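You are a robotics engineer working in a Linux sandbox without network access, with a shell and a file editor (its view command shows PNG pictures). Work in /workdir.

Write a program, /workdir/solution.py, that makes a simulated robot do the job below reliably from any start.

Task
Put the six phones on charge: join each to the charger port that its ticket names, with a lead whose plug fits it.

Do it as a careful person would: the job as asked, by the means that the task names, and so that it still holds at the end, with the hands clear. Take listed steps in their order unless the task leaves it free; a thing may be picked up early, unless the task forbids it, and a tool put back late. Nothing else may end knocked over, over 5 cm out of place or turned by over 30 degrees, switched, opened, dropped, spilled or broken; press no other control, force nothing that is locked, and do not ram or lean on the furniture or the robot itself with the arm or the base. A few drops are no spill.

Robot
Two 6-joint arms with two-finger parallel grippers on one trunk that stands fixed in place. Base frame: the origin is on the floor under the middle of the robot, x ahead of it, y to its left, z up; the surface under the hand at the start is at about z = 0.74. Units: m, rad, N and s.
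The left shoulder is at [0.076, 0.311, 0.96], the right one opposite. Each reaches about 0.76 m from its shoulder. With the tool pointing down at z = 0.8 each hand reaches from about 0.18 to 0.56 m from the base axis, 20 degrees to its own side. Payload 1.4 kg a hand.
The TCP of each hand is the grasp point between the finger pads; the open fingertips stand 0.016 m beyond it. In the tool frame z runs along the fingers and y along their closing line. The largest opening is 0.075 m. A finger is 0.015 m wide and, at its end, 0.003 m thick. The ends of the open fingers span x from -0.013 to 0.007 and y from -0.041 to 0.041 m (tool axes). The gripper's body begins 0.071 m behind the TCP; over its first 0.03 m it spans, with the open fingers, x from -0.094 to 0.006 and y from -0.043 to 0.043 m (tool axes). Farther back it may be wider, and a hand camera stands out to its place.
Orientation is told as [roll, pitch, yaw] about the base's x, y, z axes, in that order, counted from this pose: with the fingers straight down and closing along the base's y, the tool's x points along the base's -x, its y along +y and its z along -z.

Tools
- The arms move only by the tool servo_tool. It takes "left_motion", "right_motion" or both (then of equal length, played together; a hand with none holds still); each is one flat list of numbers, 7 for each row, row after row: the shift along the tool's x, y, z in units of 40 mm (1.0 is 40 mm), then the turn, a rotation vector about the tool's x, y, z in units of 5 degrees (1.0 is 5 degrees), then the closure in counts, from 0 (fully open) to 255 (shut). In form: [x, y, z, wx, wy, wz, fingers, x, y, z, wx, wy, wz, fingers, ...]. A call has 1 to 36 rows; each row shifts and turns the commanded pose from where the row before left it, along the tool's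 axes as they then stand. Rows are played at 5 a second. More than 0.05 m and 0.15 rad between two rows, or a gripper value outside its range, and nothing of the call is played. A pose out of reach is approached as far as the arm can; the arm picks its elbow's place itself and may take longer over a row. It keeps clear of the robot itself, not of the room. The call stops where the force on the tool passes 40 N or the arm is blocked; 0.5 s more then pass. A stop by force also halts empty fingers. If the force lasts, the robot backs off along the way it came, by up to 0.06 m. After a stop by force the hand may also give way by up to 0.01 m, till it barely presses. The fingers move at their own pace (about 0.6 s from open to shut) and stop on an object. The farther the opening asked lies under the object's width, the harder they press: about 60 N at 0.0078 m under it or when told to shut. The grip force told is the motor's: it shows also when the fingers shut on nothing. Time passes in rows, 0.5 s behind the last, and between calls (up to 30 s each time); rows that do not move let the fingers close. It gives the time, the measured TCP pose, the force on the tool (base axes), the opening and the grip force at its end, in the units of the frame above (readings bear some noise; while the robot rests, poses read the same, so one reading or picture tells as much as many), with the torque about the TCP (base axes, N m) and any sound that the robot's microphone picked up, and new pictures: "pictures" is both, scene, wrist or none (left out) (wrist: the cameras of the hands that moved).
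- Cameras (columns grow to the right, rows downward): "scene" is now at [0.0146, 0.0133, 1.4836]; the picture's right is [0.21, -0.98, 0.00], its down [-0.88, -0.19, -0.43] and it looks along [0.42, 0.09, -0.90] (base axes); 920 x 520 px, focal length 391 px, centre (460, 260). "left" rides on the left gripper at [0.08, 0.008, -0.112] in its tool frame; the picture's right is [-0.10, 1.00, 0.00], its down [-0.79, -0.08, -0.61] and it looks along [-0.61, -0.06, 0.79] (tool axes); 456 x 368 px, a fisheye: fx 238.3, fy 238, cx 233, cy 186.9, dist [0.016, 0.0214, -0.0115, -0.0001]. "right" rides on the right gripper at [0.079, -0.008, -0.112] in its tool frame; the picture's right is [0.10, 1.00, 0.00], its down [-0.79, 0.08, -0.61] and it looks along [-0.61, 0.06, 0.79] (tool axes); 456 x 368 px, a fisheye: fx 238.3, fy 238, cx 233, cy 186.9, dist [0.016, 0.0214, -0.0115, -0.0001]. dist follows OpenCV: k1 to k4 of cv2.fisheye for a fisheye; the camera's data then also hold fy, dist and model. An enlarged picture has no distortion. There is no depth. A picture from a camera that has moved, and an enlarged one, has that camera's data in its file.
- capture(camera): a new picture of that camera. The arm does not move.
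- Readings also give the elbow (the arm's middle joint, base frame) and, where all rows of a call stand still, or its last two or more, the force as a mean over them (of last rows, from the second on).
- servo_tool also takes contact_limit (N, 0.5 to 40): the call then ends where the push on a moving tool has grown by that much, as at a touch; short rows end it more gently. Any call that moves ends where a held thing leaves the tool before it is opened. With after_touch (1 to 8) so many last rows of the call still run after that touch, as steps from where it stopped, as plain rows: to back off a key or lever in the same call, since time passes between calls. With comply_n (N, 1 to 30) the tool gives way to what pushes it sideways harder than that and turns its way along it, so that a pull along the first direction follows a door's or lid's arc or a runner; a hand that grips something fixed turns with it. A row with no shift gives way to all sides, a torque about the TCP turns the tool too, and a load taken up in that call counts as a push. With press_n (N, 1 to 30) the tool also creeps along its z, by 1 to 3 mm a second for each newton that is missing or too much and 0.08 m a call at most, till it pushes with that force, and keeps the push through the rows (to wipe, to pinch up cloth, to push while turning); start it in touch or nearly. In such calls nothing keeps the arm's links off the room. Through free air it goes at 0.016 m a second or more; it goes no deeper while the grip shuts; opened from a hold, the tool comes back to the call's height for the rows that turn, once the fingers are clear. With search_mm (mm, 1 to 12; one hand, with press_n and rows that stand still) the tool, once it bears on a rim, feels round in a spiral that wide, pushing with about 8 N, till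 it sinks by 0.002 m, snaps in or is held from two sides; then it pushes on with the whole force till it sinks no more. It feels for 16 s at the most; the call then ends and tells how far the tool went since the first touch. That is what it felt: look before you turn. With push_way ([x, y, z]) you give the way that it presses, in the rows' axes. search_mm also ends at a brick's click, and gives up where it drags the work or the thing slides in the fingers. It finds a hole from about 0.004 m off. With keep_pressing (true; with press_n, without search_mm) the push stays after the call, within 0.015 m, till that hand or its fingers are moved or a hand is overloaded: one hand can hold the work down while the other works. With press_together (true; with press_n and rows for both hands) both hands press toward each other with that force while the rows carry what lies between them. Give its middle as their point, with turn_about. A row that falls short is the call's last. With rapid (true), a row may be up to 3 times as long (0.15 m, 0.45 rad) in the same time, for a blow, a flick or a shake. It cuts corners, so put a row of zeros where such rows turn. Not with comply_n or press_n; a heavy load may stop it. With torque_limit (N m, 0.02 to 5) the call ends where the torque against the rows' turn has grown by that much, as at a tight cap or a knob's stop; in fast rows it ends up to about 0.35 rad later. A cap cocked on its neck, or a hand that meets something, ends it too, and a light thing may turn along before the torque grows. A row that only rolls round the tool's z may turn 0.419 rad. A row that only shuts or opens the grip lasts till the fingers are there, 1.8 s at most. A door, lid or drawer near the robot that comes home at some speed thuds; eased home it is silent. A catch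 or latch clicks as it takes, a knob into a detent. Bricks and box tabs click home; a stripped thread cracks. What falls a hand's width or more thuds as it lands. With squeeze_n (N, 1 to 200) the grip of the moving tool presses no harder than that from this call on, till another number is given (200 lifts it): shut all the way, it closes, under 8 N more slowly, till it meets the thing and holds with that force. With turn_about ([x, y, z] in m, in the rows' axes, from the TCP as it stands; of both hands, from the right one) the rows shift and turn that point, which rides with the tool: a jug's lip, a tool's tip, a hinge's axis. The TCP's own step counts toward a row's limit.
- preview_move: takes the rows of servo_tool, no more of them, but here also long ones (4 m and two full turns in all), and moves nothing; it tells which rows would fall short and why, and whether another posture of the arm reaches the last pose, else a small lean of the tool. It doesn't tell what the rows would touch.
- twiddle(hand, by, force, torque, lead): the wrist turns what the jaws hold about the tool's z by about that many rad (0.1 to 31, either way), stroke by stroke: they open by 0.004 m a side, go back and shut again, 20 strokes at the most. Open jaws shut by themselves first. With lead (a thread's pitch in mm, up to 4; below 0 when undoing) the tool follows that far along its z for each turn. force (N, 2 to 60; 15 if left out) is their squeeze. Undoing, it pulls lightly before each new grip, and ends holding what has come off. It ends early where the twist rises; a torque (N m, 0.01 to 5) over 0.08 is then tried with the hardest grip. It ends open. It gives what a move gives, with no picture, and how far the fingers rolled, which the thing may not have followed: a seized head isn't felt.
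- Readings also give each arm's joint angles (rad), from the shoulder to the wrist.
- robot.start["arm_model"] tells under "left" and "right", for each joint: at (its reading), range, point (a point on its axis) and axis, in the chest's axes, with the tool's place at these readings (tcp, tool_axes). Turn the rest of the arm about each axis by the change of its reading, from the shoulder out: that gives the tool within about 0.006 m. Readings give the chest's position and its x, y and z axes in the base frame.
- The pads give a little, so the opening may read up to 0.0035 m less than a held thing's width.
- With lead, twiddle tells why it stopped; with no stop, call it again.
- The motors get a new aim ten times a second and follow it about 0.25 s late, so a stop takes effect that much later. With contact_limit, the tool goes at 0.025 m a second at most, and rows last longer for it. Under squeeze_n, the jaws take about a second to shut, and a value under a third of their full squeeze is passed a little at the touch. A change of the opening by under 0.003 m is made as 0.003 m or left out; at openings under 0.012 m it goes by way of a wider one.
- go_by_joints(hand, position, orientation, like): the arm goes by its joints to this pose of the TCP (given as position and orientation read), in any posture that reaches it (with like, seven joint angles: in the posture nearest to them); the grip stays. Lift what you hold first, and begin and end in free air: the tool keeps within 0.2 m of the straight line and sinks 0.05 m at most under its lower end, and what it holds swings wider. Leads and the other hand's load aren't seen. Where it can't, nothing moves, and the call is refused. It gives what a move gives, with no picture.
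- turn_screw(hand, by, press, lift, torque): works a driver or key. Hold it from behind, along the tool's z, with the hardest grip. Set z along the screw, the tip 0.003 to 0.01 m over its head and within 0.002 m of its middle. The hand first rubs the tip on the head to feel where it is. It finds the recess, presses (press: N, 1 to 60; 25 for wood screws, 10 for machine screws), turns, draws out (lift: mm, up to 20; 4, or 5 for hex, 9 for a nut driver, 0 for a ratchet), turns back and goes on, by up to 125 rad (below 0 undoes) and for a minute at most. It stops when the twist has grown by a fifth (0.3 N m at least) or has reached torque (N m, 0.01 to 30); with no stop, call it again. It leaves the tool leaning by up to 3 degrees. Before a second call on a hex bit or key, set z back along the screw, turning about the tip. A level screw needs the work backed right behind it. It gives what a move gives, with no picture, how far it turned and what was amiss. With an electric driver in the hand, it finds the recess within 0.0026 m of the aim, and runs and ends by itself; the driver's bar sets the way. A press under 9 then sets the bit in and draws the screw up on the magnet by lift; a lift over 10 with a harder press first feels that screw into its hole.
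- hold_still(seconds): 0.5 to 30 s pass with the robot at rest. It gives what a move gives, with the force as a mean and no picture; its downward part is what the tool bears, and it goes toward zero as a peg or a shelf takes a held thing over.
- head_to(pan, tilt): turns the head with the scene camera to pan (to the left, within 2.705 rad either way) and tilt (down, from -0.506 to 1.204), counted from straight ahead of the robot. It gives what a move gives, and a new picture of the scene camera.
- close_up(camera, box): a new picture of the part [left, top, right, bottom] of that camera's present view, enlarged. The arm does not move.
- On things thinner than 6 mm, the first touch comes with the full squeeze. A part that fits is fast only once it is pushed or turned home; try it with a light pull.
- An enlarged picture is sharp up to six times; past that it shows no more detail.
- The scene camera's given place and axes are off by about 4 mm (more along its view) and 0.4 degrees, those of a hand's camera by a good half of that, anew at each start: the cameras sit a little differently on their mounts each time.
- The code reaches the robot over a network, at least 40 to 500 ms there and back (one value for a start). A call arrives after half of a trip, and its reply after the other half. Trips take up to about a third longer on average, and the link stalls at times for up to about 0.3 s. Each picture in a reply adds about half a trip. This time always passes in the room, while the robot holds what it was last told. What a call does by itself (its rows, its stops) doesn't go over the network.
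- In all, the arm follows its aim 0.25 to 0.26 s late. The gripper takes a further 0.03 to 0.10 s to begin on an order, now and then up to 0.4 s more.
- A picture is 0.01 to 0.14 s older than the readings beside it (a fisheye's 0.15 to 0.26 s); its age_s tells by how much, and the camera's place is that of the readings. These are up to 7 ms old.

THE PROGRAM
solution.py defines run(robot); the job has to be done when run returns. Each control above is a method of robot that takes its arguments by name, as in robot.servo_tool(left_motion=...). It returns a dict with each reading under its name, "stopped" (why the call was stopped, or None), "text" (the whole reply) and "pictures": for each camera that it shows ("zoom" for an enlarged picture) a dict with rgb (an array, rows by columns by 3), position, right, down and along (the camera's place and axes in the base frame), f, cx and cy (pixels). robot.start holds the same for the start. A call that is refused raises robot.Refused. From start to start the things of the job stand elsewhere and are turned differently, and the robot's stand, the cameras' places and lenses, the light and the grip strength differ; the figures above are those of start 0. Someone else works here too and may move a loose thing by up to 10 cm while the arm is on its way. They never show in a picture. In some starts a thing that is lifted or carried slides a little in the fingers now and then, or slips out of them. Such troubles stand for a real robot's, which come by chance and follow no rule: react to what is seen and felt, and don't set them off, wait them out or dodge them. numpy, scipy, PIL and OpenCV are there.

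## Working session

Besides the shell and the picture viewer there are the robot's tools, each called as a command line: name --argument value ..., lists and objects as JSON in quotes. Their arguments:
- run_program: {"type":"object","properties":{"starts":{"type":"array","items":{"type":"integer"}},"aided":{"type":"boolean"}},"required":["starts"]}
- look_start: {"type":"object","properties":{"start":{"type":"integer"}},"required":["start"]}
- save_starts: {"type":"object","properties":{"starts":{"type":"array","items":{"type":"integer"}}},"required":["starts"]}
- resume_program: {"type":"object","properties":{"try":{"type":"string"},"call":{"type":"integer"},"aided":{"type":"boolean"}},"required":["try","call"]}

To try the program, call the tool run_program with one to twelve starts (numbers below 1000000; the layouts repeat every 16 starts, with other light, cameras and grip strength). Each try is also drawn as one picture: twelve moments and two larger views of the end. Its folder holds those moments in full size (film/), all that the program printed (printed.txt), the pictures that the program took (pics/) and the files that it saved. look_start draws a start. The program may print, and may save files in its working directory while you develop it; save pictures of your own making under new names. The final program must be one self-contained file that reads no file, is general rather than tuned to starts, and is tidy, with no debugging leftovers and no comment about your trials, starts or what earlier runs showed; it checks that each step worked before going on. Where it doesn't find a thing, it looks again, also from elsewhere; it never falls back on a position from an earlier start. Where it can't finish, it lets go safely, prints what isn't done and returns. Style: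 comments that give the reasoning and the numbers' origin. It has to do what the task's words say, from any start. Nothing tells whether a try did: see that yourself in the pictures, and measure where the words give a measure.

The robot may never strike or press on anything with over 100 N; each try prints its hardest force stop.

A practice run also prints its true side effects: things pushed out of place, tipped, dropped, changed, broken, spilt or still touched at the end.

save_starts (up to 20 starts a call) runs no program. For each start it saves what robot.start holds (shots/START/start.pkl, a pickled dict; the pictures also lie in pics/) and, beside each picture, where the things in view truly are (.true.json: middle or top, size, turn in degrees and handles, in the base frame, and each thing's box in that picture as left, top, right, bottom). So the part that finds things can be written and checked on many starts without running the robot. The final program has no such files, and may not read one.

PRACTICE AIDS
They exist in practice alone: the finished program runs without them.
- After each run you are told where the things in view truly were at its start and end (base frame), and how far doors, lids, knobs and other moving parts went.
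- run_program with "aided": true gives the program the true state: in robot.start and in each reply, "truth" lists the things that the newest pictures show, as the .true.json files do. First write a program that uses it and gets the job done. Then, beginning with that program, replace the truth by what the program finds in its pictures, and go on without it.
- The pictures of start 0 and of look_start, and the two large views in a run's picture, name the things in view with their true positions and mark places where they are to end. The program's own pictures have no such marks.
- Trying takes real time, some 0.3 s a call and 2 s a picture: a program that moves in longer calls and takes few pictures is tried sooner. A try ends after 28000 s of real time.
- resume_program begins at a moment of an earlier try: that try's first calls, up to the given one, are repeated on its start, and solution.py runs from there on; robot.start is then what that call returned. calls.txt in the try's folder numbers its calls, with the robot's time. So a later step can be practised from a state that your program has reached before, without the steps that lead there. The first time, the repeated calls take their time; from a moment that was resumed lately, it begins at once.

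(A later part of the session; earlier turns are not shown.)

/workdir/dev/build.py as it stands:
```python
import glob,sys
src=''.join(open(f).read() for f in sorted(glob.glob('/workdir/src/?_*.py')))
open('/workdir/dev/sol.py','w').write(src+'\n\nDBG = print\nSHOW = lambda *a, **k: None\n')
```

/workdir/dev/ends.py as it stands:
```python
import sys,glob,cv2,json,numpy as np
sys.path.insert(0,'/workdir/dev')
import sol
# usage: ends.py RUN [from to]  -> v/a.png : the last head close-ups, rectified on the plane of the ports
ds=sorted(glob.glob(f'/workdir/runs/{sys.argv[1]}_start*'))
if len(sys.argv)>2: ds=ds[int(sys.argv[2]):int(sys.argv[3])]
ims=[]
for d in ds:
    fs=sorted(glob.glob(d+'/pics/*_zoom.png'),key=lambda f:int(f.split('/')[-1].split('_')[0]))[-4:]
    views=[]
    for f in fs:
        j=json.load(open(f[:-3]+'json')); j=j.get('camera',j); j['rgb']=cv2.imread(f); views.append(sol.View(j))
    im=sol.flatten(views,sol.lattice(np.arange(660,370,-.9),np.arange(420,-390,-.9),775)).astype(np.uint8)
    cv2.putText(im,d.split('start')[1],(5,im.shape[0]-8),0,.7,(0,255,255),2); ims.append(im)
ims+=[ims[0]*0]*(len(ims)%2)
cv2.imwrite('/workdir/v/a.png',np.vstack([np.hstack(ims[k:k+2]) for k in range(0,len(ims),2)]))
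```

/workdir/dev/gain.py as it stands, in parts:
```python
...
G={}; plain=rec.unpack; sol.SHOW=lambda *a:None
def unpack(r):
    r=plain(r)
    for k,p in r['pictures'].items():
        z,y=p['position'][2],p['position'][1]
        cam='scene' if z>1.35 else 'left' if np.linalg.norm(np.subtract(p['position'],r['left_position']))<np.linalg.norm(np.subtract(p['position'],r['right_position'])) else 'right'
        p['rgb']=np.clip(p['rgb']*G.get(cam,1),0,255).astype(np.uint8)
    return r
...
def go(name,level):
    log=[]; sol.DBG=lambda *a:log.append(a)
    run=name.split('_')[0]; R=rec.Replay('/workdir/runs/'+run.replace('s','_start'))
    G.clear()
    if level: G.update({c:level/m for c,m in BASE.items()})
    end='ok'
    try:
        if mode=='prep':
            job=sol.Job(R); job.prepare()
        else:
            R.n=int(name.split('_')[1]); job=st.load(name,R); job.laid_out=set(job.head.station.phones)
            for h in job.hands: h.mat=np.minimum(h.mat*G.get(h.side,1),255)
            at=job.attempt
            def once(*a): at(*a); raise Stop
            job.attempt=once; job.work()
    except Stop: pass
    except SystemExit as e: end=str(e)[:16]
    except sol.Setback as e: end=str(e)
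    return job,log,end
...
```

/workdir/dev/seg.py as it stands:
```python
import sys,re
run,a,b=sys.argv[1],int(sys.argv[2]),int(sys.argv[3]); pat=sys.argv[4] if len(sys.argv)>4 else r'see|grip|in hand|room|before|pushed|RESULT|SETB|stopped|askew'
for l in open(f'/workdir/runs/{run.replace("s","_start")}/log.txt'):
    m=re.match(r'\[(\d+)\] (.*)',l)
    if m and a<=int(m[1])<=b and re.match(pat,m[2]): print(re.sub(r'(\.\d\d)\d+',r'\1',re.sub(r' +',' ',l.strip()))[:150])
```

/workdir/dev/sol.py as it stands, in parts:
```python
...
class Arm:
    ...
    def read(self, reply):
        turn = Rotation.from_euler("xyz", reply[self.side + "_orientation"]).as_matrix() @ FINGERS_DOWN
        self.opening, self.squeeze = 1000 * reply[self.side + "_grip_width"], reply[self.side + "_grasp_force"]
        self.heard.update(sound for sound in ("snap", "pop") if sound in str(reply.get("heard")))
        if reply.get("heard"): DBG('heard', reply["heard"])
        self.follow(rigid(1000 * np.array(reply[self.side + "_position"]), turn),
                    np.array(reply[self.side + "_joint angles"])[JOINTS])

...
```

```bash
cd /workdir && python3 - <<'EOF'
s=open('dev/gain.py').read()
a=s.index("        z,y=p["); b=s.index("        p['rgb']=np.clip")
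s=s[:a]+"        cam=k if k!='zoom' else CUR[0].log[CUR[0].n][1]['camera']\n"+s[b:]
s=s.replace("G={};","G={}; CUR=[None];").replace("    G.clear()\n","    G.clear(); CUR[0]=R\n")
open('dev/gain.py','w').write(s)
EOF
(timeout 560 python3 dev/gain.py prep 65,190,220 078s482 078s490 077s430 > /tmp/g1.txt 2>&1 &) ; timeout 560 python3 dev/gain.py step 65,190,220 069s377_43 069s377_84 069s377_118 069s377_348 069s377_422 > /tmp/g2.txt 2>&1; sleep 5; cat /tmp/g1.txt /tmp/g2.txt | cut -c1-190
```

```text
078s482 0 ok same True [np.float64(0.0), np.float64(0.0)]
078s482 65.0 ok same True [np.float64(0.0), np.float64(0.1)]
078s482 190.0 ok same True [np.float64(0.5), np.float64(1.4)]
078s482 220.0 diverged at 40:  same True 
078s490 0 ok same True [np.float64(0.0), np.float64(0.0)]
078s490 65.0 ok same True [np.float64(0.0), np.float64(0.0)]
078s490 190.0 ok same True [np.float64(1.5), np.float64(1.0)]
078s490 220.0 ok same True [np.float64(1.7), np.float64(1.4)]
077s430 0 ok same True [np.float64(0.0), np.float64(0.0)]
077s430 65.0 ok same True [np.float64(0.0), np.float64(0.0)]
077s430 190.0 ok same True [np.float64(0.5), np.float64(0.6)]
069s377_43 0 pink small plug [-66.  65.] q1.50 see 1.00 see 1.00 hand 0.96 p-2 hand 0.91 p-0 hand 0.93 p-0 [-5.4  1.4 -3.8] ok
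069s377_43 65 pink small plug [-66.  65.] q1.50 see 1.00 see 1.00 hand 0.94 p-2 hand 0.91 p-0 hand 0.93 p-0 [-5.5  1.4 -3.8] ok
069s377_43 190 pink small plug [-66.  65.] q1.50 see 1.00 see 1.00 hand 0.94 p-2 hand 0.91 p-0 hand 0.91 p-0 [-5.9  1.4 -3.6] ok
069s377_43 220 pink small plug [-65.  65.] q1.50 see 0.82 see 1.00 hand 0.93 p-1 hand 0.91 p0 hand 0.93 p-0 [-6.3  1.4 -3.2] the arm was held back diverged at 84: 
069s377_84 0 white wide plug [-112.  -34.] q1.47 see 1.00 see 1.00 hand 0.96 p-1 hand 0.97 p0 hand 0.88 p-3 [-5.5  0.8 -2.5] ok
069s377_84 65 white wide plug [-112.  -34.] q1.47 see 1.00 see 1.00 hand 0.96 p-1 hand 0.97 p0 hand 0.89 p-3 [-5.5  0.8 -2.6] ok
069s377_84 190 white wide plug [-112.  -34.] q1.47 see 1.00 see 0.91 hand 0.96 p3 hand 0.97 p0 hand 0.88 p-3 [-5.2  0.8 -2.6] ok
069s377_84 220 white wide plug [-111.  -34.] q1.48 see 0.89 see 0.88 hand 0.75 p2 hand 0.87 p0 hand 0.87 p0 [-6.1  0.9 -2.3] the arm was held back diverged at 118:
069s377_118 0 yellow small plug [ -39. -345.] q1.48 see 1.00 see 1.00 hand 0.90 p-1 hand 0.90 p-0 hand 0.90 p-0 [-5.8 -1.5 -3.6] ok
069s377_118 65 yellow small plug [ -39. -345.] q1.48 see 1.00 see 1.00 hand 0.90 p-1 hand 0.90 p-0 hand 0.90 p-0 [-5.9 -1.5 -3.6] ok
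069s377_118 190 yellow small plug [ -38. -345.] q1.47 see 1.00 see 1.00 hand 0.90 p-1 hand 0.90 p-0 hand 0.90 p-0 [-5.8 -1.5 -3.6] ok
069s377_118 220 yellow small plug [ -38. -345.] q1.48 see 1.00 see 1.00 hand 0.90 p-1 hand 0.90 p-0 hand 0.90 p-0 [-5.9 -1.5 -3.5] ok
069s377_348 0 yellow wide plug [ -43. -303.] q1.49 see 1.00 see 0.86 see 0.83 hand 0.83 p-1 hand 0.94 p0 hand 0.95 p0 [-4.  -2.  -1.6] ok
069s377_348 65 yellow wide plug [ -43. -303.] q1.49 see 1.00 see 0.86 see 0.83 hand 0.83 p-1 hand 0.94 p0 hand 0.95 p0 [-4.  -2.  -1.6] ok
069s377_348 190 yellow wide plug [ -43. -303.] q1.45 see 1.00 see 0.86 see 0.83 hand 0.83 p-1 hand 0.94 p0 hand 0.91 p0 [-4.1 -2.  -1.6] ok
069s377_348 220 yellow wide plug [ -43. -303.] q1.49 see 1.00 see 0.86 see 0.83 hand 0.83 p-1 hand 0.94 p0 hand 0.95 p0 [-4.  -2.  -1.7] ok
069s377_422 0 teal small plug [-86. 185.] q1.50 see 1.00 see 1.00 hand 0.83 p-1 hand 0.79 p-0 hand 0.96 p-0 [-6.7  1.4 -4. ] ok
069s377_422 65 teal small plug [-86. 185.] q1.50 see 1.00 see 1.00 hand 0.81 p-1 hand 0.80 p-0 hand 0.96 p-0 [-6.7  1.4 -3.9] ok
069s377_422 190 teal small plug [-86. 185.] q1.50 see 1.00 see 1.00 hand 0.83 p-1 hand 0.79 p-0 hand 0.96 p-0 [-6.8  1.4 -3.9] ok
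069s377_422 220 teal small plug [-86. 185.] q1.50 see 1.00 see 1.00 hand 0.83 p-1 hand 0.79 p-0 hand 0.96 p-0 [-6.7  1.4 -3.9] ok
```

```bash
cd /workdir && python3 dev/seg.py 078s488 150 275 'MOVE|in hand|before|RESULT|SETBACK|NOTE' | cut -c1-140; python3 dev/seg.py 078s488 170 190 'scrub' | cut -c1-100 | head -9; python3 dev/seg.py 078s495 490 600 'MOVE|RESULT|SETBACK|NOTE|heard|strange' | cut -c1-130; python3 dev/ends.py 078; python3 - <<'EOF'
import cv2
im=cv2.imread('/workdir/v/a.png'); cv2.imwrite('/workdir/v/a.png',cv2.resize(im,None,fx=.75,fy=.75,interpolation=cv2.INTER_AREA))
EOF
```

```text
[152] RESULT brown wide plug rock 0 [11.05 -0.76 -0.45] True
[162] MOVE white small plug [-68. -42.] 5 phone 4 from the left ['l', 'r'] q1.48 land 0 slide 0 room 7
[173] in hand share 0.86 [ 2.46 -0.03 0.87 -0.23 -1.6 0.34] first 0.86
[175] in hand share 0.80 [-0.15 -0. 0.12 0.07 -0.18 0.13] first 0.80
[179] in hand share 0.87 [ 1.27 0.01 -0.46 0.1 -0.43 0.61] first 0.87
[183] before [-5.49 -1.72 -2.4 ]
[193] RESULT white small plug rock 0 [ 1.63 -0.73 -0.19] False
[197] in hand share 0.89 [ 1.22 0.01 -0.47 0.06 -0.36 0.61] first 0.89
[201] before [-4.04 -0.47 -1.35]
[214] RESULT white small plug rock 0 [2.15 0.11 2.12] False
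[218] in hand share 0.89 [ 1.3 0.01 -0.94 -0.08 0.83 0.41] first 0.89
[222] before [-6.87 -1.77 -3.12]
[231] RESULT white small plug rock 0 [ 2.06 -2.87 -0.62] False
[232] SETBACK the white small plug does not go into phone 4 from the left
[243] MOVE white small plug [-117. -112.] -18 phone 4 from the left ['l', 'r'] q1.47 land 3 slide 0 room 5
[256] in hand share 0.95 [ 1.99 -0.05 0.43 -0.28 -2.22 0.47] first 0.95
[258] in hand share 0.87 [ 1.48 -0.02 -0.68 0.05 -0.37 0.51] first 0.87
[262] in hand share 0.87 [ 1.41 -0.01 -0.64 0.14 -0.42 0.5 ] first 0.87
[266] before [-4.2 -1.35 -2.38]
[185] scrub 2.5 -2.6 [ 3.15 2.85 -1. ] [3.5 0.8 0. ]
[186] scrub -2.5 -2.0 [ 4.19 -1.44 0.11] [ 3.5 -0.8 -0.24]
[187] scrub 2.5 -1.4 [3.09 2.94 0.12] [ 3.5 0.75 -0.56]
[188] scrub -2.5 -0.8 [ 3.9 -1.62 0.33] [ 3.5 -0.96 -0.78]
[189] scrub 2.5 -0.2 [3.29 2.4 0.5 ] [ 3.5 0.68 -0.95]
[190] scrub -2.5 0.4 [ 4. -1.72 0.5 ] [ 3.5 -1.09 -1.06]
[495] NOTE tow grip 2.8 4.2
[504] MOVE black pin plug [-103. 271.] 73 phone 2 from the left ['l'] q1.33 land -3 slide 39 room -2
[517] strange [4. 7.]
[522] SETBACK the arm was held back
[529] MOVE teal small plug reseat phone 1 from the left ['left']
[535] NOTE droop 1.00 [-2.04 -1.21 0.15] [ 0.3 -0.3 17.49]
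[539] RESULT teal small plug rock 3 [ 8.12 -0.8 3.48] False
[549] MOVE black pin plug [-110. 271.] 66 phone 2 from the left ['l'] q1.27 land 0 slide 37 room -2
[549] NOTE tow left [-125. 230.] [-79. -12.] 3
[556] NOTE tow grip 3.2 6.7
[557] heard pop
[565] NOTE lost phone 1 from the left teal small plug
[565] MOVE teal small plug [-86. 342.] 29 phone 1 from the left ['l'] q1.50 land 0 slide 0 room 7
[576] strange [0. 0.]
[578] strange [0.]
[594] heard snap
[594] RESULT teal small plug rock 0 [7.56 0.76 0.91] True
```

View /workdir/v/a.png

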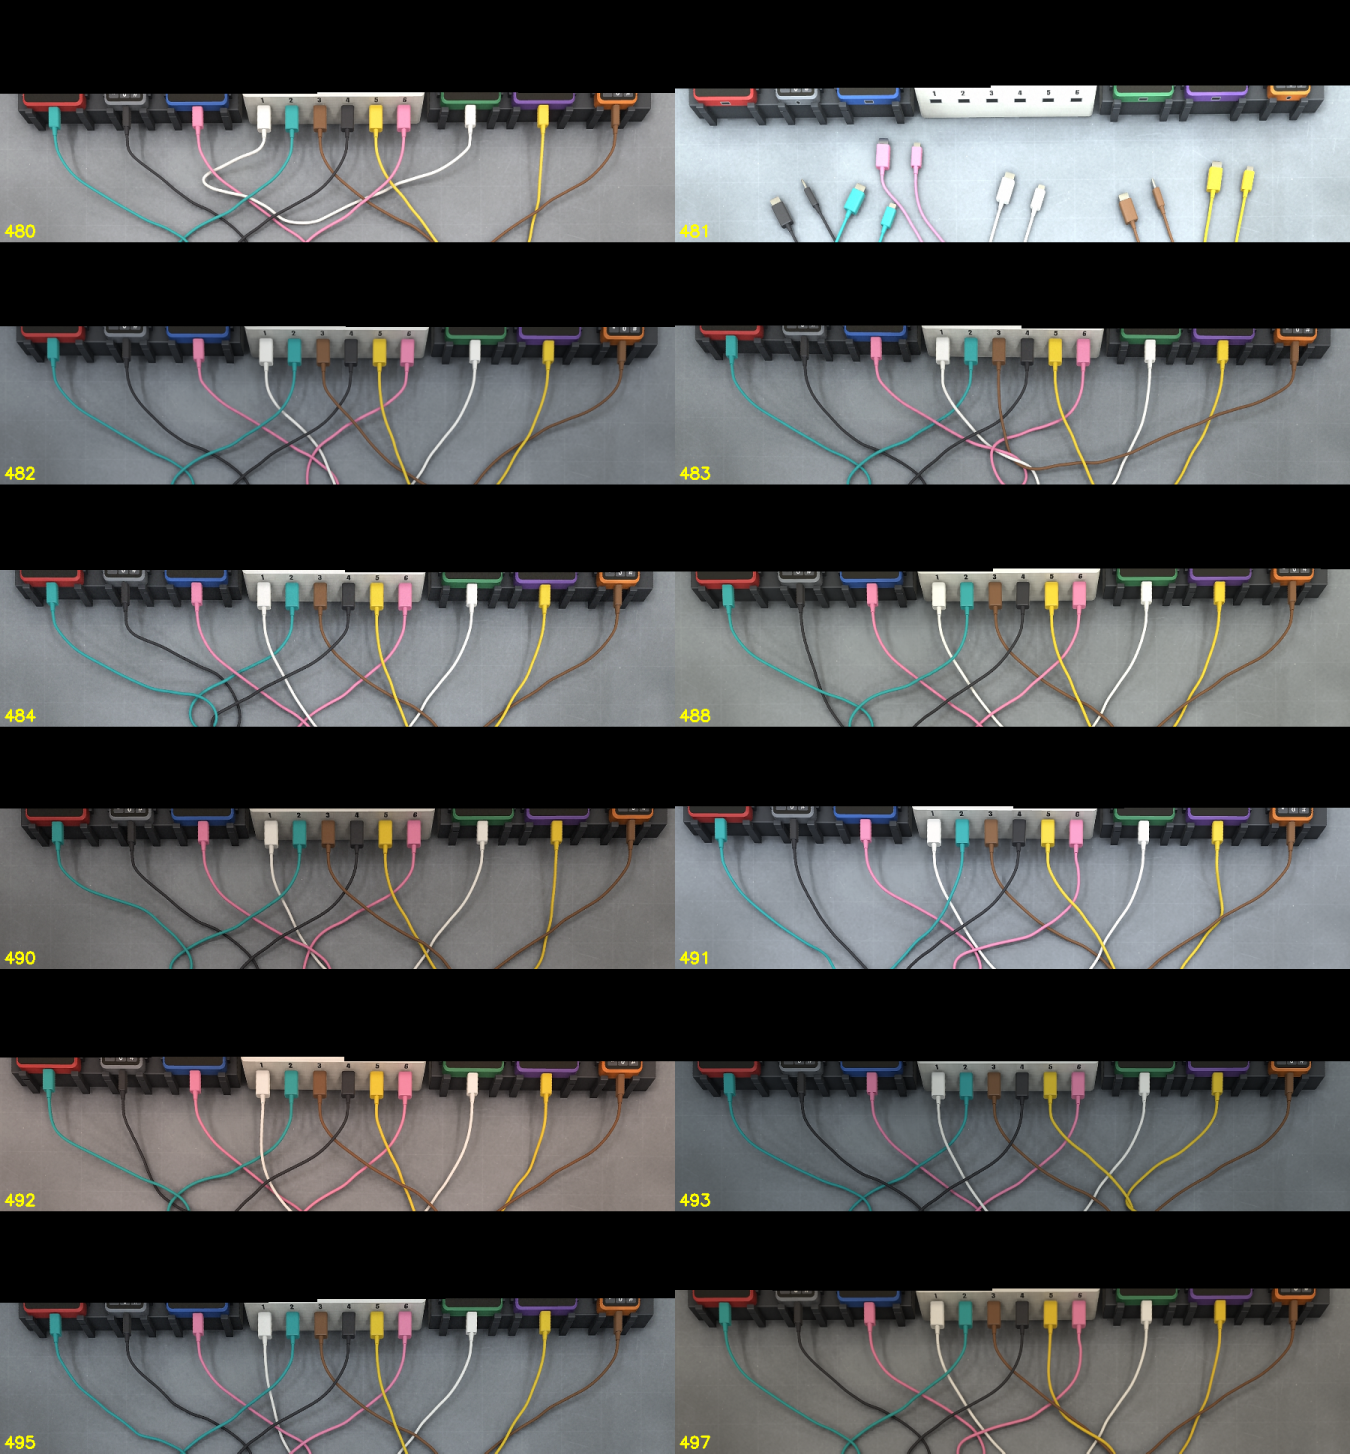

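```bash
cd /workdir && cp -r src src_079 && python3 dev/build.py && python3 dev/final.py dev/final_079.py && awk 'length>120' dev/final_079.py | head && wc -l dev/final_079.py && cat dev/wrapper.py | head -60
```

```text
2002 lines
2001 dev/final_079.py
import sys,time; sys.path.insert(0,'/workdir/dev')
import sol
from rec import Rec
import dbg
def run(robot):
    robot=Rec(robot); dbg.install(robot,log=open('log.txt','w')); t0=time.time()
    sol.run(robot)
    print('T %.0f'%(time.time()-t0))
```

```bash
cd /workdir && cp dev/wrapper.py solution.py
```

```text
(no output)
```

run_program --starts '[481,1000,498,499,500,501,502,503,505,510,511,513]'

```text
start 481: the program ran to its end; ended at 1387 s after 978 calls; force stops 0; side effects: none; picture: runs/080_start481/film.png
truly, at the start (base frame, m): white lead middle [0.309, 0.044, 0.742]; white wide plug middle [0.45, 0.021, 0.744], turned -108.0 degrees; white small plug middle [0.438, -0.019, 0.744], turned -108.0 degrees; black lead middle [0.308, 0.218, 0.742]; black wide plug middle [0.422, 0.305, 0.745], turned -64.0 degrees; black pin plug middle [0.446, 0.27, 0.744], turned -62.0 degrees; yellow lead middle [0.32, -0.236, 0.743]; yellow wide plug middle [0.461, -0.241, 0.744], turned -98.0 degrees; yellow small plug middle [0.458, -0.283, 0.744], turned -100.0 degrees; teal lead middle [0.297, 0.246, 0.743]; teal wide plug middle [0.438, 0.21, 0.745], turned -115.0 degrees; teal small plug middle [0.417, 0.169, 0.744], turned -111.0 degrees; pink lead middle [0.365, 0.107, 0.743]; pink wide plug middle [0.494, 0.176, 0.744], turned -94.0 degrees; pink small plug middle [0.492, 0.134, 0.744], turned -94.0 degrees; brown lead middle [0.295, -0.193, 0.742]
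truly, at the end (base frame, m): white lead middle [0.406, -0.015, 0.751]; white wide plug middle [0.531, 0.105, 0.772], turned -90.0 degrees; white small plug middle [0.531, -0.145, 0.772], turned -90.0 degrees; black lead middle [0.46, 0.095, 0.765]; black wide plug middle [0.531, 0.003, 0.772], turned -90.0 degrees; black pin plug middle [0.535, 0.272, 0.772], turned -90.0 degrees; yellow lead middle [0.404, -0.137, 0.752]; yellow wide plug middle [0.53, -0.031, 0.772], turned -90.0 degrees; yellow small plug middle [0.531, -0.234, 0.772], turned -90.0 degrees; teal lead middle [0.419, 0.212, 0.755]; teal wide plug middle [0.53, 0.071, 0.772], turned -90.0 degrees; teal small plug middle [0.531, 0.36, 0.772], turned -89.0 degrees; pink lead middle [0.429, 0.058, 0.753]; pink wide plug middle [0.53, -0.065, 0.772], turned -90.0 degrees; pink small plug middle [0.531, 0.186, 0.772], turned -90.0 degrees; brown lead middle [0.43, -0.141, 0.757]
T 1305

start 1000: the program ran to its end; ended at 698 s after 497 calls; force stops 0; side effects: none; picture: runs/080_start1000/film.png
truly, at the start (base frame, m): white lead middle [0.333, -0.013, 0.742]; white wide plug middle [0.473, 0.021, 0.744], turned -86.0 degrees; white small plug middle [0.476, -0.021, 0.744], turned -86.0 degrees; black lead middle [0.343, 0.351, 0.742]; black wide plug middle [0.483, 0.379, 0.744], turned -87.0 degrees; black pin plug middle [0.49, 0.337, 0.744], turned -87.0 degrees; yellow lead middle [0.378, -0.304, 0.742]; yellow wide plug middle [0.505, -0.237, 0.744], turned -71.0 degrees; yellow small plug middle [0.519, -0.277, 0.744], turned -71.0 degrees; teal lead middle [0.326, 0.212, 0.742]; teal wide plug middle [0.462, 0.256, 0.744], turned -81.0 degrees; teal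 small plug middle [0.47, 0.214, 0.744], turned -81.0 degrees; pink lead middle [0.332, 0.063, 0.742]; pink wide plug middle [0.463, 0.12, 0.744], turned -73.0 degrees; pink small plug middle [0.474, 0.079, 0.744], turned -71.0 degrees; brown lead middle [0.29, -0.102, 0.742]
truly, at the end (base frame, m): white lead middle [0.406, -0.021, 0.751]; white wide plug middle [0.531, 0.105, 0.772], turned -90.0 degrees; white small plug middle [0.531, -0.146, 0.772], turned -90.0 degrees; black lead middle [0.413, 0.153, 0.758]; black wide plug middle [0.53, 0.003, 0.772], turned -91.0 degrees; black pin plug middle [0.535, 0.272, 0.772], turned -90.0 degrees; yellow lead middle [0.399, -0.134, 0.752]; yellow wide plug middle [0.53, -0.031, 0.772], turned -90.0 degrees; yellow small plug middle [0.531, -0.234, 0.772], turned -90.0 degrees; teal lead middle [0.433, 0.212, 0.756]; teal wide plug middle [0.53, 0.071, 0.772], turned -90.0 degrees; teal small plug middle [0.531, 0.36, 0.771], turned -90.0 degrees; pink lead middle [0.422, 0.061, 0.754]; pink wide plug middle [0.531, -0.065, 0.772], turned -90.0 degrees; pink small plug middle [0.531, 0.186, 0.772], turned -89.0 degrees; brown lead middle [0.429, -0.141, 0.754]
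T 669

start 498: the program ran to its end; ended at 722 s after 506 calls; force stops 0; side effects: none; picture: runs/080_start498/film.png
truly, at the start (base frame, m): white lead middle [0.325, 0.043, 0.743]; white wide plug middle [0.465, 0.013, 0.744], turned -112.0 degrees; white small plug middle [0.451, -0.027, 0.744], turned -111.0 degrees; black lead middle [0.337, 0.402, 0.742]; black wide plug middle [0.468, 0.344, 0.744], turned -122.0 degrees; black pin plug middle [0.449, 0.306, 0.744], turned -122.0 degrees; yellow lead middle [0.273, -0.22, 0.742]; yellow wide plug middle [0.413, -0.247, 0.744], turned -110.0 degrees; yellow small plug middle [0.4, -0.287, 0.744], turned -110.0 degrees; teal lead middle [0.313, 0.187, 0.742]; teal wide plug middle [0.45, 0.231, 0.744], turned -81.0 degrees; teal small plug middle [0.457, 0.189, 0.744], turned -81.0 degrees; pink lead middle [0.311, 0.113, 0.743]; pink wide plug middle [0.456, 0.128, 0.744], turned -91.0 degrees; pink small plug middle [0.45, 0.088, 0.744], turned -92.0 degrees; brown lead middle [0.337, -0.193, 0.742]
truly, at the end (base frame, m): white lead middle [0.411, -0.023, 0.75]; white wide plug middle [0.531, 0.105, 0.772], turned -90.0 degrees; white small plug middle [0.531, -0.146, 0.772], turned -90.0 degrees; black lead middle [0.427, 0.138, 0.753]; black wide plug middle [0.531, 0.003, 0.772], turned -90.0 degrees; black pin plug middle [0.535, 0.272, 0.772], turned -90.0 degrees; yellow lead middle [0.399, -0.13, 0.753]; yellow wide plug middle [0.531, -0.031, 0.772], turned -90.0 degrees; yellow small plug middle [0.531, -0.234, 0.772], turned -90.0 degrees; teal lead middle [0.433, 0.214, 0.753]; teal wide plug middle [0.531, 0.071, 0.772], turned -90.0 degrees; teal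 small plug middle [0.531, 0.36, 0.772], turned -90.0 degrees; pink lead middle [0.435, 0.054, 0.754]; pink wide plug middle [0.531, -0.065, 0.772], turned -90.0 degrees; pink small plug middle [0.532, 0.185, 0.772], turned -89.0 degrees; brown lead middle [0.432, -0.137, 0.754]
T 673

start 499: the program ran to its end; ended at 727 s after 497 calls; force stops 0; side effects: none; picture: runs/080_start499/film.png
truly, at the start (base frame, m): white lead middle [0.354, 0.02, 0.744]; white wide plug middle [0.498, -0.008, 0.744], turned -109.0 degrees; white small plug middle [0.477, -0.046, 0.744], turned -106.0 degrees; black lead middle [0.358, 0.369, 0.742]; black wide plug middle [0.498, 0.394, 0.744], turned -88.0 degrees; black pin plug middle [0.504, 0.352, 0.744], turned -88.0 degrees; yellow lead middle [0.301, -0.305, 0.742]; yellow wide plug middle [0.407, -0.209, 0.744], turned -56.0 degrees; yellow small plug middle [0.431, -0.244, 0.744], turned -56.0 degrees; teal lead middle [0.331, 0.234, 0.742]; teal wide plug middle [0.469, 0.198, 0.744], turned -113.0 degrees; teal small plug middle [0.453, 0.159, 0.744], turned -113.0 degrees; pink lead middle [0.296, 0.034, 0.743]; pink wide plug middle [0.428, 0.087, 0.744], turned -77.0 degrees; pink small plug middle [0.44, 0.049, 0.744], turned -76.0 degrees; brown lead middle [0.261, -0.032, 0.742]
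truly, at the end (base frame, m): white lead middle [0.412, -0.032, 0.751]; white wide plug middle [0.531, 0.105, 0.772], turned -90.0 degrees; white small plug middle [0.531, -0.146, 0.772], turned -90.0 degrees; black lead middle [0.427, 0.14, 0.752]; black wide plug middle [0.53, 0.003, 0.772], turned -91.0 degrees; black pin plug middle [0.535, 0.271, 0.772], turned -90.0 degrees; yellow lead middle [0.399, -0.134, 0.752]; yellow wide plug middle [0.53, -0.031, 0.772], turned -90.0 degrees; yellow small plug middle [0.531, -0.234, 0.772], turned -90.0 degrees; teal lead middle [0.434, 0.214, 0.751]; teal wide plug middle [0.531, 0.071, 0.772], turned -90.0 degrees; teal small plug middle [0.531, 0.36, 0.772], turned -89.0 degrees; pink lead middle [0.438, 0.047, 0.753]; pink wide plug middle [0.53, -0.065, 0.772], turned -90.0 degrees; pink small plug middle [0.532, 0.186, 0.772], turned -89.0 degrees; brown lead middle [0.441, -0.117, 0.757]
T 679

start 500: the program ran to its end; ended at 801 s after 514 calls; force stops 0; side effects: none; picture: runs/080_start500/film.png
truly, at the start (base frame, m): white lead middle [0.309, -0.064, 0.742]; white wide plug middle [0.451, -0.047, 0.744], turned -92.0 degrees; white small plug middle [0.45, -0.089, 0.744], turned -92.0 degrees; black lead middle [0.337, 0.281, 0.742]; black wide plug middle [0.479, 0.293, 0.744], turned -94.0 degrees; black pin plug middle [0.481, 0.25, 0.744], turned -94.0 degrees; yellow lead middle [0.315, -0.32, 0.742]; yellow wide plug middle [0.453, -0.284, 0.744], turned -84.0 degrees; yellow small plug middle [0.458, -0.326, 0.744], turned -84.0 degrees; teal lead middle [0.362, 0.137, 0.742]; teal wide plug middle [0.483, 0.213, 0.744], turned -66.0 degrees; teal small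 plug middle [0.501, 0.175, 0.744], turned -66.0 degrees; pink lead middle [0.294, 0.036, 0.742]; pink wide plug middle [0.434, 0.066, 0.744], turned -87.0 degrees; pink small plug middle [0.437, 0.024, 0.744], turned -87.0 degrees; brown lead middle [0.372, -0.169, 0.742]
truly, at the end (base frame, m): white lead middle [0.406, -0.018, 0.751]; white wide plug middle [0.531, 0.105, 0.772], turned -90.0 degrees; white small plug middle [0.531, -0.146, 0.772], turned -90.0 degrees; black lead middle [0.436, 0.141, 0.754]; black wide plug middle [0.53, 0.003, 0.772], turned -90.0 degrees; black pin plug middle [0.535, 0.271, 0.772], turned -89.0 degrees; yellow lead middle [0.399, -0.13, 0.752]; yellow wide plug middle [0.531, -0.031, 0.772], turned -90.0 degrees; yellow small plug middle [0.532, -0.234, 0.772], turned -90.0 degrees; teal lead middle [0.439, 0.208, 0.756]; teal wide plug middle [0.53, 0.071, 0.772], turned -90.0 degrees; teal small plug middle [0.531, 0.36, 0.772], turned -89.0 degrees; pink lead middle [0.424, 0.061, 0.752]; pink wide plug middle [0.53, -0.065, 0.772], turned -91.0 degrees; pink small plug middle [0.531, 0.186, 0.772], turned -90.0 degrees; brown lead middle [0.43, -0.142, 0.753]
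T 705

start 501: the program ran to its end; ended at 769 s after 516 calls; force stops 0; side effects: none; picture: runs/080_start501/film.png
truly, at the start (base frame, m): white lead middle [0.296, 0.008, 0.742]; white wide plug middle [0.438, 0.022, 0.744], turned -93.0 degrees; white small plug middle [0.437, -0.02, 0.744], turned -93.0 degrees; black lead middle [0.298, 0.276, 0.742]; black wide plug middle [0.416, 0.358, 0.744], turned -65.0 degrees; black pin plug middle [0.438, 0.322, 0.744], turned -63.0 degrees; yellow lead middle [0.318, -0.215, 0.743]; yellow wide plug middle [0.454, -0.248, 0.744], turned -109.0 degrees; yellow small plug middle [0.445, -0.29, 0.744], turned -114.0 degrees; teal lead middle [0.377, 0.253, 0.743]; teal wide plug middle [0.517, 0.234, 0.744], turned -103.0 degrees; teal small plug middle [0.509, 0.193, 0.744], turned -108.0 degrees; pink lead middle [0.333, 0.159, 0.742]; pink wide plug middle [0.474, 0.131, 0.744], turned -110.0 degrees; pink small plug middle [0.46, 0.091, 0.744], turned -110.0 degrees; brown lead middle [0.278, -0.153, 0.742]
truly, at the end (base frame, m): white lead middle [0.406, -0.019, 0.75]; white wide plug middle [0.531, 0.105, 0.772], turned -90.0 degrees; white small plug middle [0.531, -0.146, 0.772], turned -90.0 degrees; black lead middle [0.426, 0.143, 0.753]; black wide plug middle [0.53, 0.003, 0.772], turned -90.0 degrees; black pin plug middle [0.535, 0.272, 0.772], turned -90.0 degrees; yellow lead middle [0.4, -0.131, 0.751]; yellow wide plug middle [0.531, -0.031, 0.772], turned -90.0 degrees; yellow small plug middle [0.531, -0.234, 0.772], turned -90.0 degrees; teal lead middle [0.453, 0.212, 0.756]; teal wide plug middle [0.53, 0.071, 0.772], turned -90.0 degrees; teal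 small plug middle [0.531, 0.36, 0.772], turned -89.0 degrees; pink lead middle [0.423, 0.061, 0.753]; pink wide plug middle [0.53, -0.065, 0.772], turned -91.0 degrees; pink small plug middle [0.531, 0.186, 0.772], turned -90.0 degrees; brown lead middle [0.429, -0.138, 0.755]
T 733

start 502: the program ran to its end; ended at 847 s after 507 calls; force stops 0; side effects: none; picture: runs/080_start502/film.png
truly, at the start (base frame, m): white lead middle [0.354, -0.001, 0.743]; white wide plug middle [0.491, -0.037, 0.744], turned -112.0 degrees; white small plug middle [0.478, -0.077, 0.744], turned -113.0 degrees; black lead middle [0.359, 0.327, 0.742]; black wide plug middle [0.495, 0.371, 0.744], turned -80.0 degrees; black pin plug middle [0.507, 0.33, 0.744], turned -80.0 degrees; yellow lead middle [0.278, -0.307, 0.742]; yellow wide plug middle [0.396, -0.226, 0.744], turned -64.0 degrees; yellow small plug middle [0.415, -0.263, 0.744], turned -64.0 degrees; teal lead middle [0.362, 0.175, 0.742]; teal wide plug middle [0.488, 0.185, 0.744], turned -66.0 degrees; teal small plug middle [0.506, 0.147, 0.744], turned -67.0 degrees; pink lead middle [0.332, 0.044, 0.743]; pink wide plug middle [0.45, 0.126, 0.744], turned -66.0 degrees; pink small plug middle [0.468, 0.088, 0.744], turned -64.0 degrees; brown lead middle [0.324, -0.142, 0.742]
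truly, at the end (base frame, m): white lead middle [0.446, -0.004, 0.753]; white wide plug middle [0.531, 0.105, 0.772], turned -90.0 degrees; white small plug middle [0.531, -0.146, 0.772], turned -90.0 degrees; black lead middle [0.425, 0.142, 0.755]; black wide plug middle [0.53, 0.003, 0.772], turned -90.0 degrees; black pin plug middle [0.535, 0.272, 0.772], turned -90.0 degrees; yellow lead middle [0.399, -0.13, 0.752]; yellow wide plug middle [0.53, -0.031, 0.772], turned -90.0 degrees; yellow small plug middle [0.532, -0.234, 0.772], turned -90.0 degrees; teal lead middle [0.456, 0.221, 0.757]; teal wide plug middle [0.531, 0.071, 0.772], turned -90.0 degrees; teal small plug middle [0.531, 0.361, 0.772], turned -93.0 degrees; pink lead middle [0.456, 0.049, 0.76]; pink wide plug middle [0.53, -0.065, 0.772], turned -90.0 degrees; pink small plug middle [0.531, 0.187, 0.772], turned -91.0 degrees; brown lead middle [0.429, -0.146, 0.751]
T 759

start 503: the program ran to its end; ended at 732 s after 515 calls; force stops 0; side effects: none; picture: runs/080_start503/film.png
truly, at the start (base frame, m): white lead middle [0.324, 0.064, 0.744]; white wide plug middle [0.455, 0.006, 0.744], turned -122.0 degrees; white small plug middle [0.433, -0.029, 0.744], turned -123.0 degrees; black lead middle [0.297, 0.249, 0.742]; black wide plug middle [0.414, 0.332, 0.744], turned -63.0 degrees; black pin plug middle [0.437, 0.297, 0.744], turned -63.0 degrees; yellow lead middle [0.317, -0.173, 0.743]; yellow wide plug middle [0.458, -0.207, 0.744], turned -112.0 degrees; yellow small plug middle [0.437, -0.247, 0.744], turned -108.0 degrees; teal lead middle [0.367, 0.109, 0.743]; teal wide plug middle [0.487, 0.187, 0.744], turned -67.0 degrees; teal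 small plug middle [0.505, 0.15, 0.744], turned -67.0 degrees; pink lead middle [0.311, 0.1, 0.745]; pink wide plug middle [0.447, 0.146, 0.744], turned -79.0 degrees; pink small plug middle [0.454, 0.104, 0.744], turned -78.0 degrees; brown lead middle [0.304, -0.196, 0.743]
truly, at the end (base frame, m): white lead middle [0.445, -0.005, 0.758]; white wide plug middle [0.531, 0.105, 0.772], turned -90.0 degrees; white small plug middle [0.531, -0.145, 0.772], turned -90.0 degrees; black lead middle [0.424, 0.132, 0.756]; black wide plug middle [0.53, 0.003, 0.772], turned -90.0 degrees; black pin plug middle [0.535, 0.272, 0.772], turned -90.0 degrees; yellow lead middle [0.4, -0.134, 0.751]; yellow wide plug middle [0.53, -0.031, 0.772], turned -90.0 degrees; yellow small plug middle [0.531, -0.234, 0.772], turned -90.0 degrees; teal lead middle [0.465, 0.172, 0.755]; teal wide plug middle [0.531, 0.071, 0.772], turned -90.0 degrees; teal small plug middle [0.531, 0.36, 0.772], turned -89.0 degrees; pink lead middle [0.435, 0.059, 0.759]; pink wide plug middle [0.53, -0.065, 0.772], turned -90.0 degrees; pink small plug middle [0.531, 0.186, 0.771], turned -90.0 degrees; brown lead middle [0.429, -0.143, 0.753]
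T 699

start 505: the program ran to its end; ended at 846 s after 574 calls; force stops 0; side effects: none; picture: runs/080_start505/film.png
truly, at the start (base frame, m): white lead middle [0.313, -0.098, 0.743]; white wide plug middle [0.433, -0.012, 0.744], turned -61.0 degrees; white small plug middle [0.448, -0.06, 0.744], turned -63.0 degrees; black lead middle [0.365, 0.314, 0.742]; black wide plug middle [0.492, 0.289, 0.744], turned -89.0 degrees; black pin plug middle [0.498, 0.247, 0.744], turned -89.0 degrees; yellow lead middle [0.369, -0.37, 0.742]; yellow wide plug middle [0.486, -0.287, 0.744], turned -63.0 degrees; yellow small plug middle [0.505, -0.325, 0.744], turned -63.0 degrees; teal lead middle [0.301, 0.261, 0.742]; teal wide plug middle [0.443, 0.248, 0.744], turned -104.0 degrees; teal small plug middle [0.434, 0.207, 0.744], turned -104.0 degrees; pink lead middle [0.345, 0.031, 0.742]; pink wide plug middle [0.454, 0.122, 0.744], turned -59.0 degrees; pink small plug middle [0.478, 0.087, 0.744], turned -59.0 degrees; brown lead middle [0.339, -0.085, 0.743]
truly, at the end (base frame, m): white lead middle [0.419, -0.044, 0.751]; white wide plug middle [0.531, 0.105, 0.772], turned -90.0 degrees; white small plug middle [0.531, -0.146, 0.772], turned -90.0 degrees; black lead middle [0.444, 0.143, 0.754]; black wide plug middle [0.53, 0.003, 0.772], turned -90.0 degrees; black pin plug middle [0.535, 0.272, 0.772], turned -90.0 degrees; yellow lead middle [0.423, -0.14, 0.754]; yellow wide plug middle [0.53, -0.031, 0.772], turned -90.0 degrees; yellow small plug middle [0.531, -0.234, 0.772], turned -90.0 degrees; teal lead middle [0.432, 0.217, 0.754]; teal wide plug middle [0.53, 0.071, 0.772], turned -91.0 degrees; teal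 small plug middle [0.531, 0.36, 0.772], turned -90.0 degrees; pink lead middle [0.423, 0.062, 0.752]; pink wide plug middle [0.531, -0.065, 0.772], turned -90.0 degrees; pink small plug middle [0.531, 0.186, 0.772], turned -90.0 degrees; brown lead middle [0.432, -0.13, 0.754]
T 769

start 510: the program ran to its end; ended at 1020 s after 571 calls; force stops 0; side effects: none; picture: runs/080_start510/film.png
truly, at the start (base frame, m): white lead middle [0.277, -0.007, 0.742]; white wide plug middle [0.417, 0.018, 0.744], turned -88.0 degrees; white small plug middle [0.42, -0.024, 0.744], turned -88.0 degrees; black lead middle [0.276, 0.271, 0.743]; black wide plug middle [0.409, 0.336, 0.744], turned -76.0 degrees; black pin plug middle [0.415, 0.294, 0.744], turned -70.0 degrees; yellow lead middle [0.328, -0.378, 0.742]; yellow wide plug middle [0.428, -0.276, 0.744], turned -53.0 degrees; yellow small plug middle [0.454, -0.309, 0.744], turned -53.0 degrees; teal lead middle [0.31, 0.264, 0.743]; teal wide plug middle [0.435, 0.197, 0.744], turned -123.0 degrees; teal small plug middle [0.411, 0.162, 0.744], turned -128.0 degrees; pink lead middle [0.361, 0.067, 0.742]; pink wide plug middle [0.5, 0.038, 0.744], turned -110.0 degrees; pink small plug middle [0.486, -0.002, 0.744], turned -110.0 degrees; brown lead middle [0.312, -0.179, 0.742]
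truly, at the end (base frame, m): white lead middle [0.406, -0.022, 0.751]; white wide plug middle [0.531, 0.105, 0.772], turned -90.0 degrees; white small plug middle [0.531, -0.146, 0.772], turned -90.0 degrees; black lead middle [0.456, 0.138, 0.765]; black wide plug middle [0.53, 0.003, 0.772], turned -91.0 degrees; black pin plug middle [0.535, 0.272, 0.772], turned -91.0 degrees; yellow lead middle [0.399, -0.129, 0.753]; yellow wide plug middle [0.53, -0.031, 0.772], turned -90.0 degrees; yellow small plug middle [0.532, -0.233, 0.772], turned -90.0 degrees; teal lead middle [0.461, 0.193, 0.764]; teal wide plug middle [0.531, 0.071, 0.772], turned -90.0 degrees; teal small plug middle [0.531, 0.359, 0.772], turned -88.0 degrees; pink lead middle [0.423, 0.064, 0.751]; pink wide plug middle [0.53, -0.065, 0.772], turned -91.0 degrees; pink small plug middle [0.531, 0.186, 0.772], turned -90.0 degrees; brown lead middle [0.431, -0.141, 0.753]
T 859

start 511: the program ran to its end; ended at 925 s after 538 calls; force stops 0; side effects: none; picture: runs/080_start511/film.png
truly, at the start (base frame, m): white lead middle [0.301, 0.007, 0.743]; white wide plug middle [0.446, 0.005, 0.744], turned -97.0 degrees; white small plug middle [0.435, -0.032, 0.744], turned -90.0 degrees; black lead middle [0.355, 0.33, 0.742]; black wide plug middle [0.498, 0.341, 0.744], turned -94.0 degrees; black pin plug middle [0.499, 0.298, 0.744], turned -94.0 degrees; yellow lead middle [0.296, -0.348, 0.742]; yellow wide plug middle [0.401, -0.251, 0.744], turned -56.0 degrees; yellow small plug middle [0.425, -0.285, 0.744], turned -56.0 degrees; teal lead middle [0.313, 0.243, 0.742]; teal wide plug middle [0.456, 0.228, 0.744], turned -104.0 degrees; teal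 small plug middle [0.446, 0.187, 0.744], turned -104.0 degrees; pink lead middle [0.312, 0.041, 0.742]; pink wide plug middle [0.445, 0.104, 0.744], turned -67.0 degrees; pink small plug middle [0.45, 0.06, 0.744], turned -69.0 degrees; brown lead middle [0.308, -0.181, 0.742]
truly, at the end (base frame, m): white lead middle [0.406, -0.013, 0.75]; white wide plug middle [0.531, 0.105, 0.772], turned -90.0 degrees; white small plug middle [0.531, -0.146, 0.772], turned -90.0 degrees; black lead middle [0.428, 0.135, 0.753]; black wide plug middle [0.53, 0.003, 0.772], turned -90.0 degrees; black pin plug middle [0.535, 0.271, 0.772], turned -89.0 degrees; yellow lead middle [0.399, -0.129, 0.753]; yellow wide plug middle [0.53, -0.031, 0.772], turned -90.0 degrees; yellow small plug middle [0.532, -0.234, 0.772], turned -90.0 degrees; teal lead middle [0.431, 0.216, 0.755]; teal wide plug middle [0.531, 0.071, 0.772], turned -90.0 degrees; teal small plug middle [0.532, 0.36, 0.772], turned -90.0 degrees; pink lead middle [0.426, 0.062, 0.754]; pink wide plug middle [0.53, -0.065, 0.772], turned -90.0 degrees; pink small plug middle [0.532, 0.186, 0.772], turned -90.0 degrees; brown lead middle [0.43, -0.141, 0.753]
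T 755

start 513: the program ran to its end; ended at 1206 s after 904 calls; force stops 0; side effects: none; picture: runs/080_start513/film.png
truly, at the start (base frame, m): white lead middle [0.309, 0.044, 0.742]; white wide plug middle [0.45, 0.021, 0.744], turned -108.0 degrees; white small plug middle [0.438, -0.019, 0.744], turned -108.0 degrees; black lead middle [0.308, 0.218, 0.742]; black wide plug middle [0.422, 0.305, 0.745], turned -64.0 degrees; black pin plug middle [0.446, 0.27, 0.744], turned -62.0 degrees; yellow lead middle [0.32, -0.236, 0.743]; yellow wide plug middle [0.461, -0.241, 0.744], turned -98.0 degrees; yellow small plug middle [0.458, -0.283, 0.744], turned -100.0 degrees; teal lead middle [0.297, 0.246, 0.743]; teal wide plug middle [0.438, 0.21, 0.745], turned -115.0 degrees; teal small plug middle [0.417, 0.169, 0.744], turned -111.0 degrees; pink lead middle [0.365, 0.107, 0.743]; pink wide plug middle [0.494, 0.176, 0.744], turned -94.0 degrees; pink small plug middle [0.492, 0.134, 0.744], turned -94.0 degrees; brown lead middle [0.295, -0.193, 0.742]
truly, at the end (base frame, m): white lead middle [0.406, -0.022, 0.75]; white wide plug middle [0.531, 0.105, 0.772], turned -90.0 degrees; white small plug middle [0.531, -0.146, 0.772], turned -90.0 degrees; black lead middle [0.429, 0.138, 0.755]; black wide plug middle [0.53, 0.003, 0.772], turned -90.0 degrees; black pin plug middle [0.535, 0.272, 0.772], turned -90.0 degrees; yellow lead middle [0.403, -0.137, 0.751]; yellow wide plug middle [0.531, -0.031, 0.772], turned -90.0 degrees; yellow small plug middle [0.531, -0.234, 0.772], turned -90.0 degrees; teal lead middle [0.429, 0.217, 0.754]; teal wide plug middle [0.53, 0.071, 0.772], turned -90.0 degrees; teal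 small plug middle [0.531, 0.36, 0.772], turned -89.0 degrees; pink lead middle [0.427, 0.056, 0.752]; pink wide plug middle [0.53, -0.065, 0.772], turned -90.0 degrees; pink small plug middle [0.531, 0.186, 0.772], turned -90.0 degrees; brown lead middle [0.429, -0.141, 0.756]
T 1069
```

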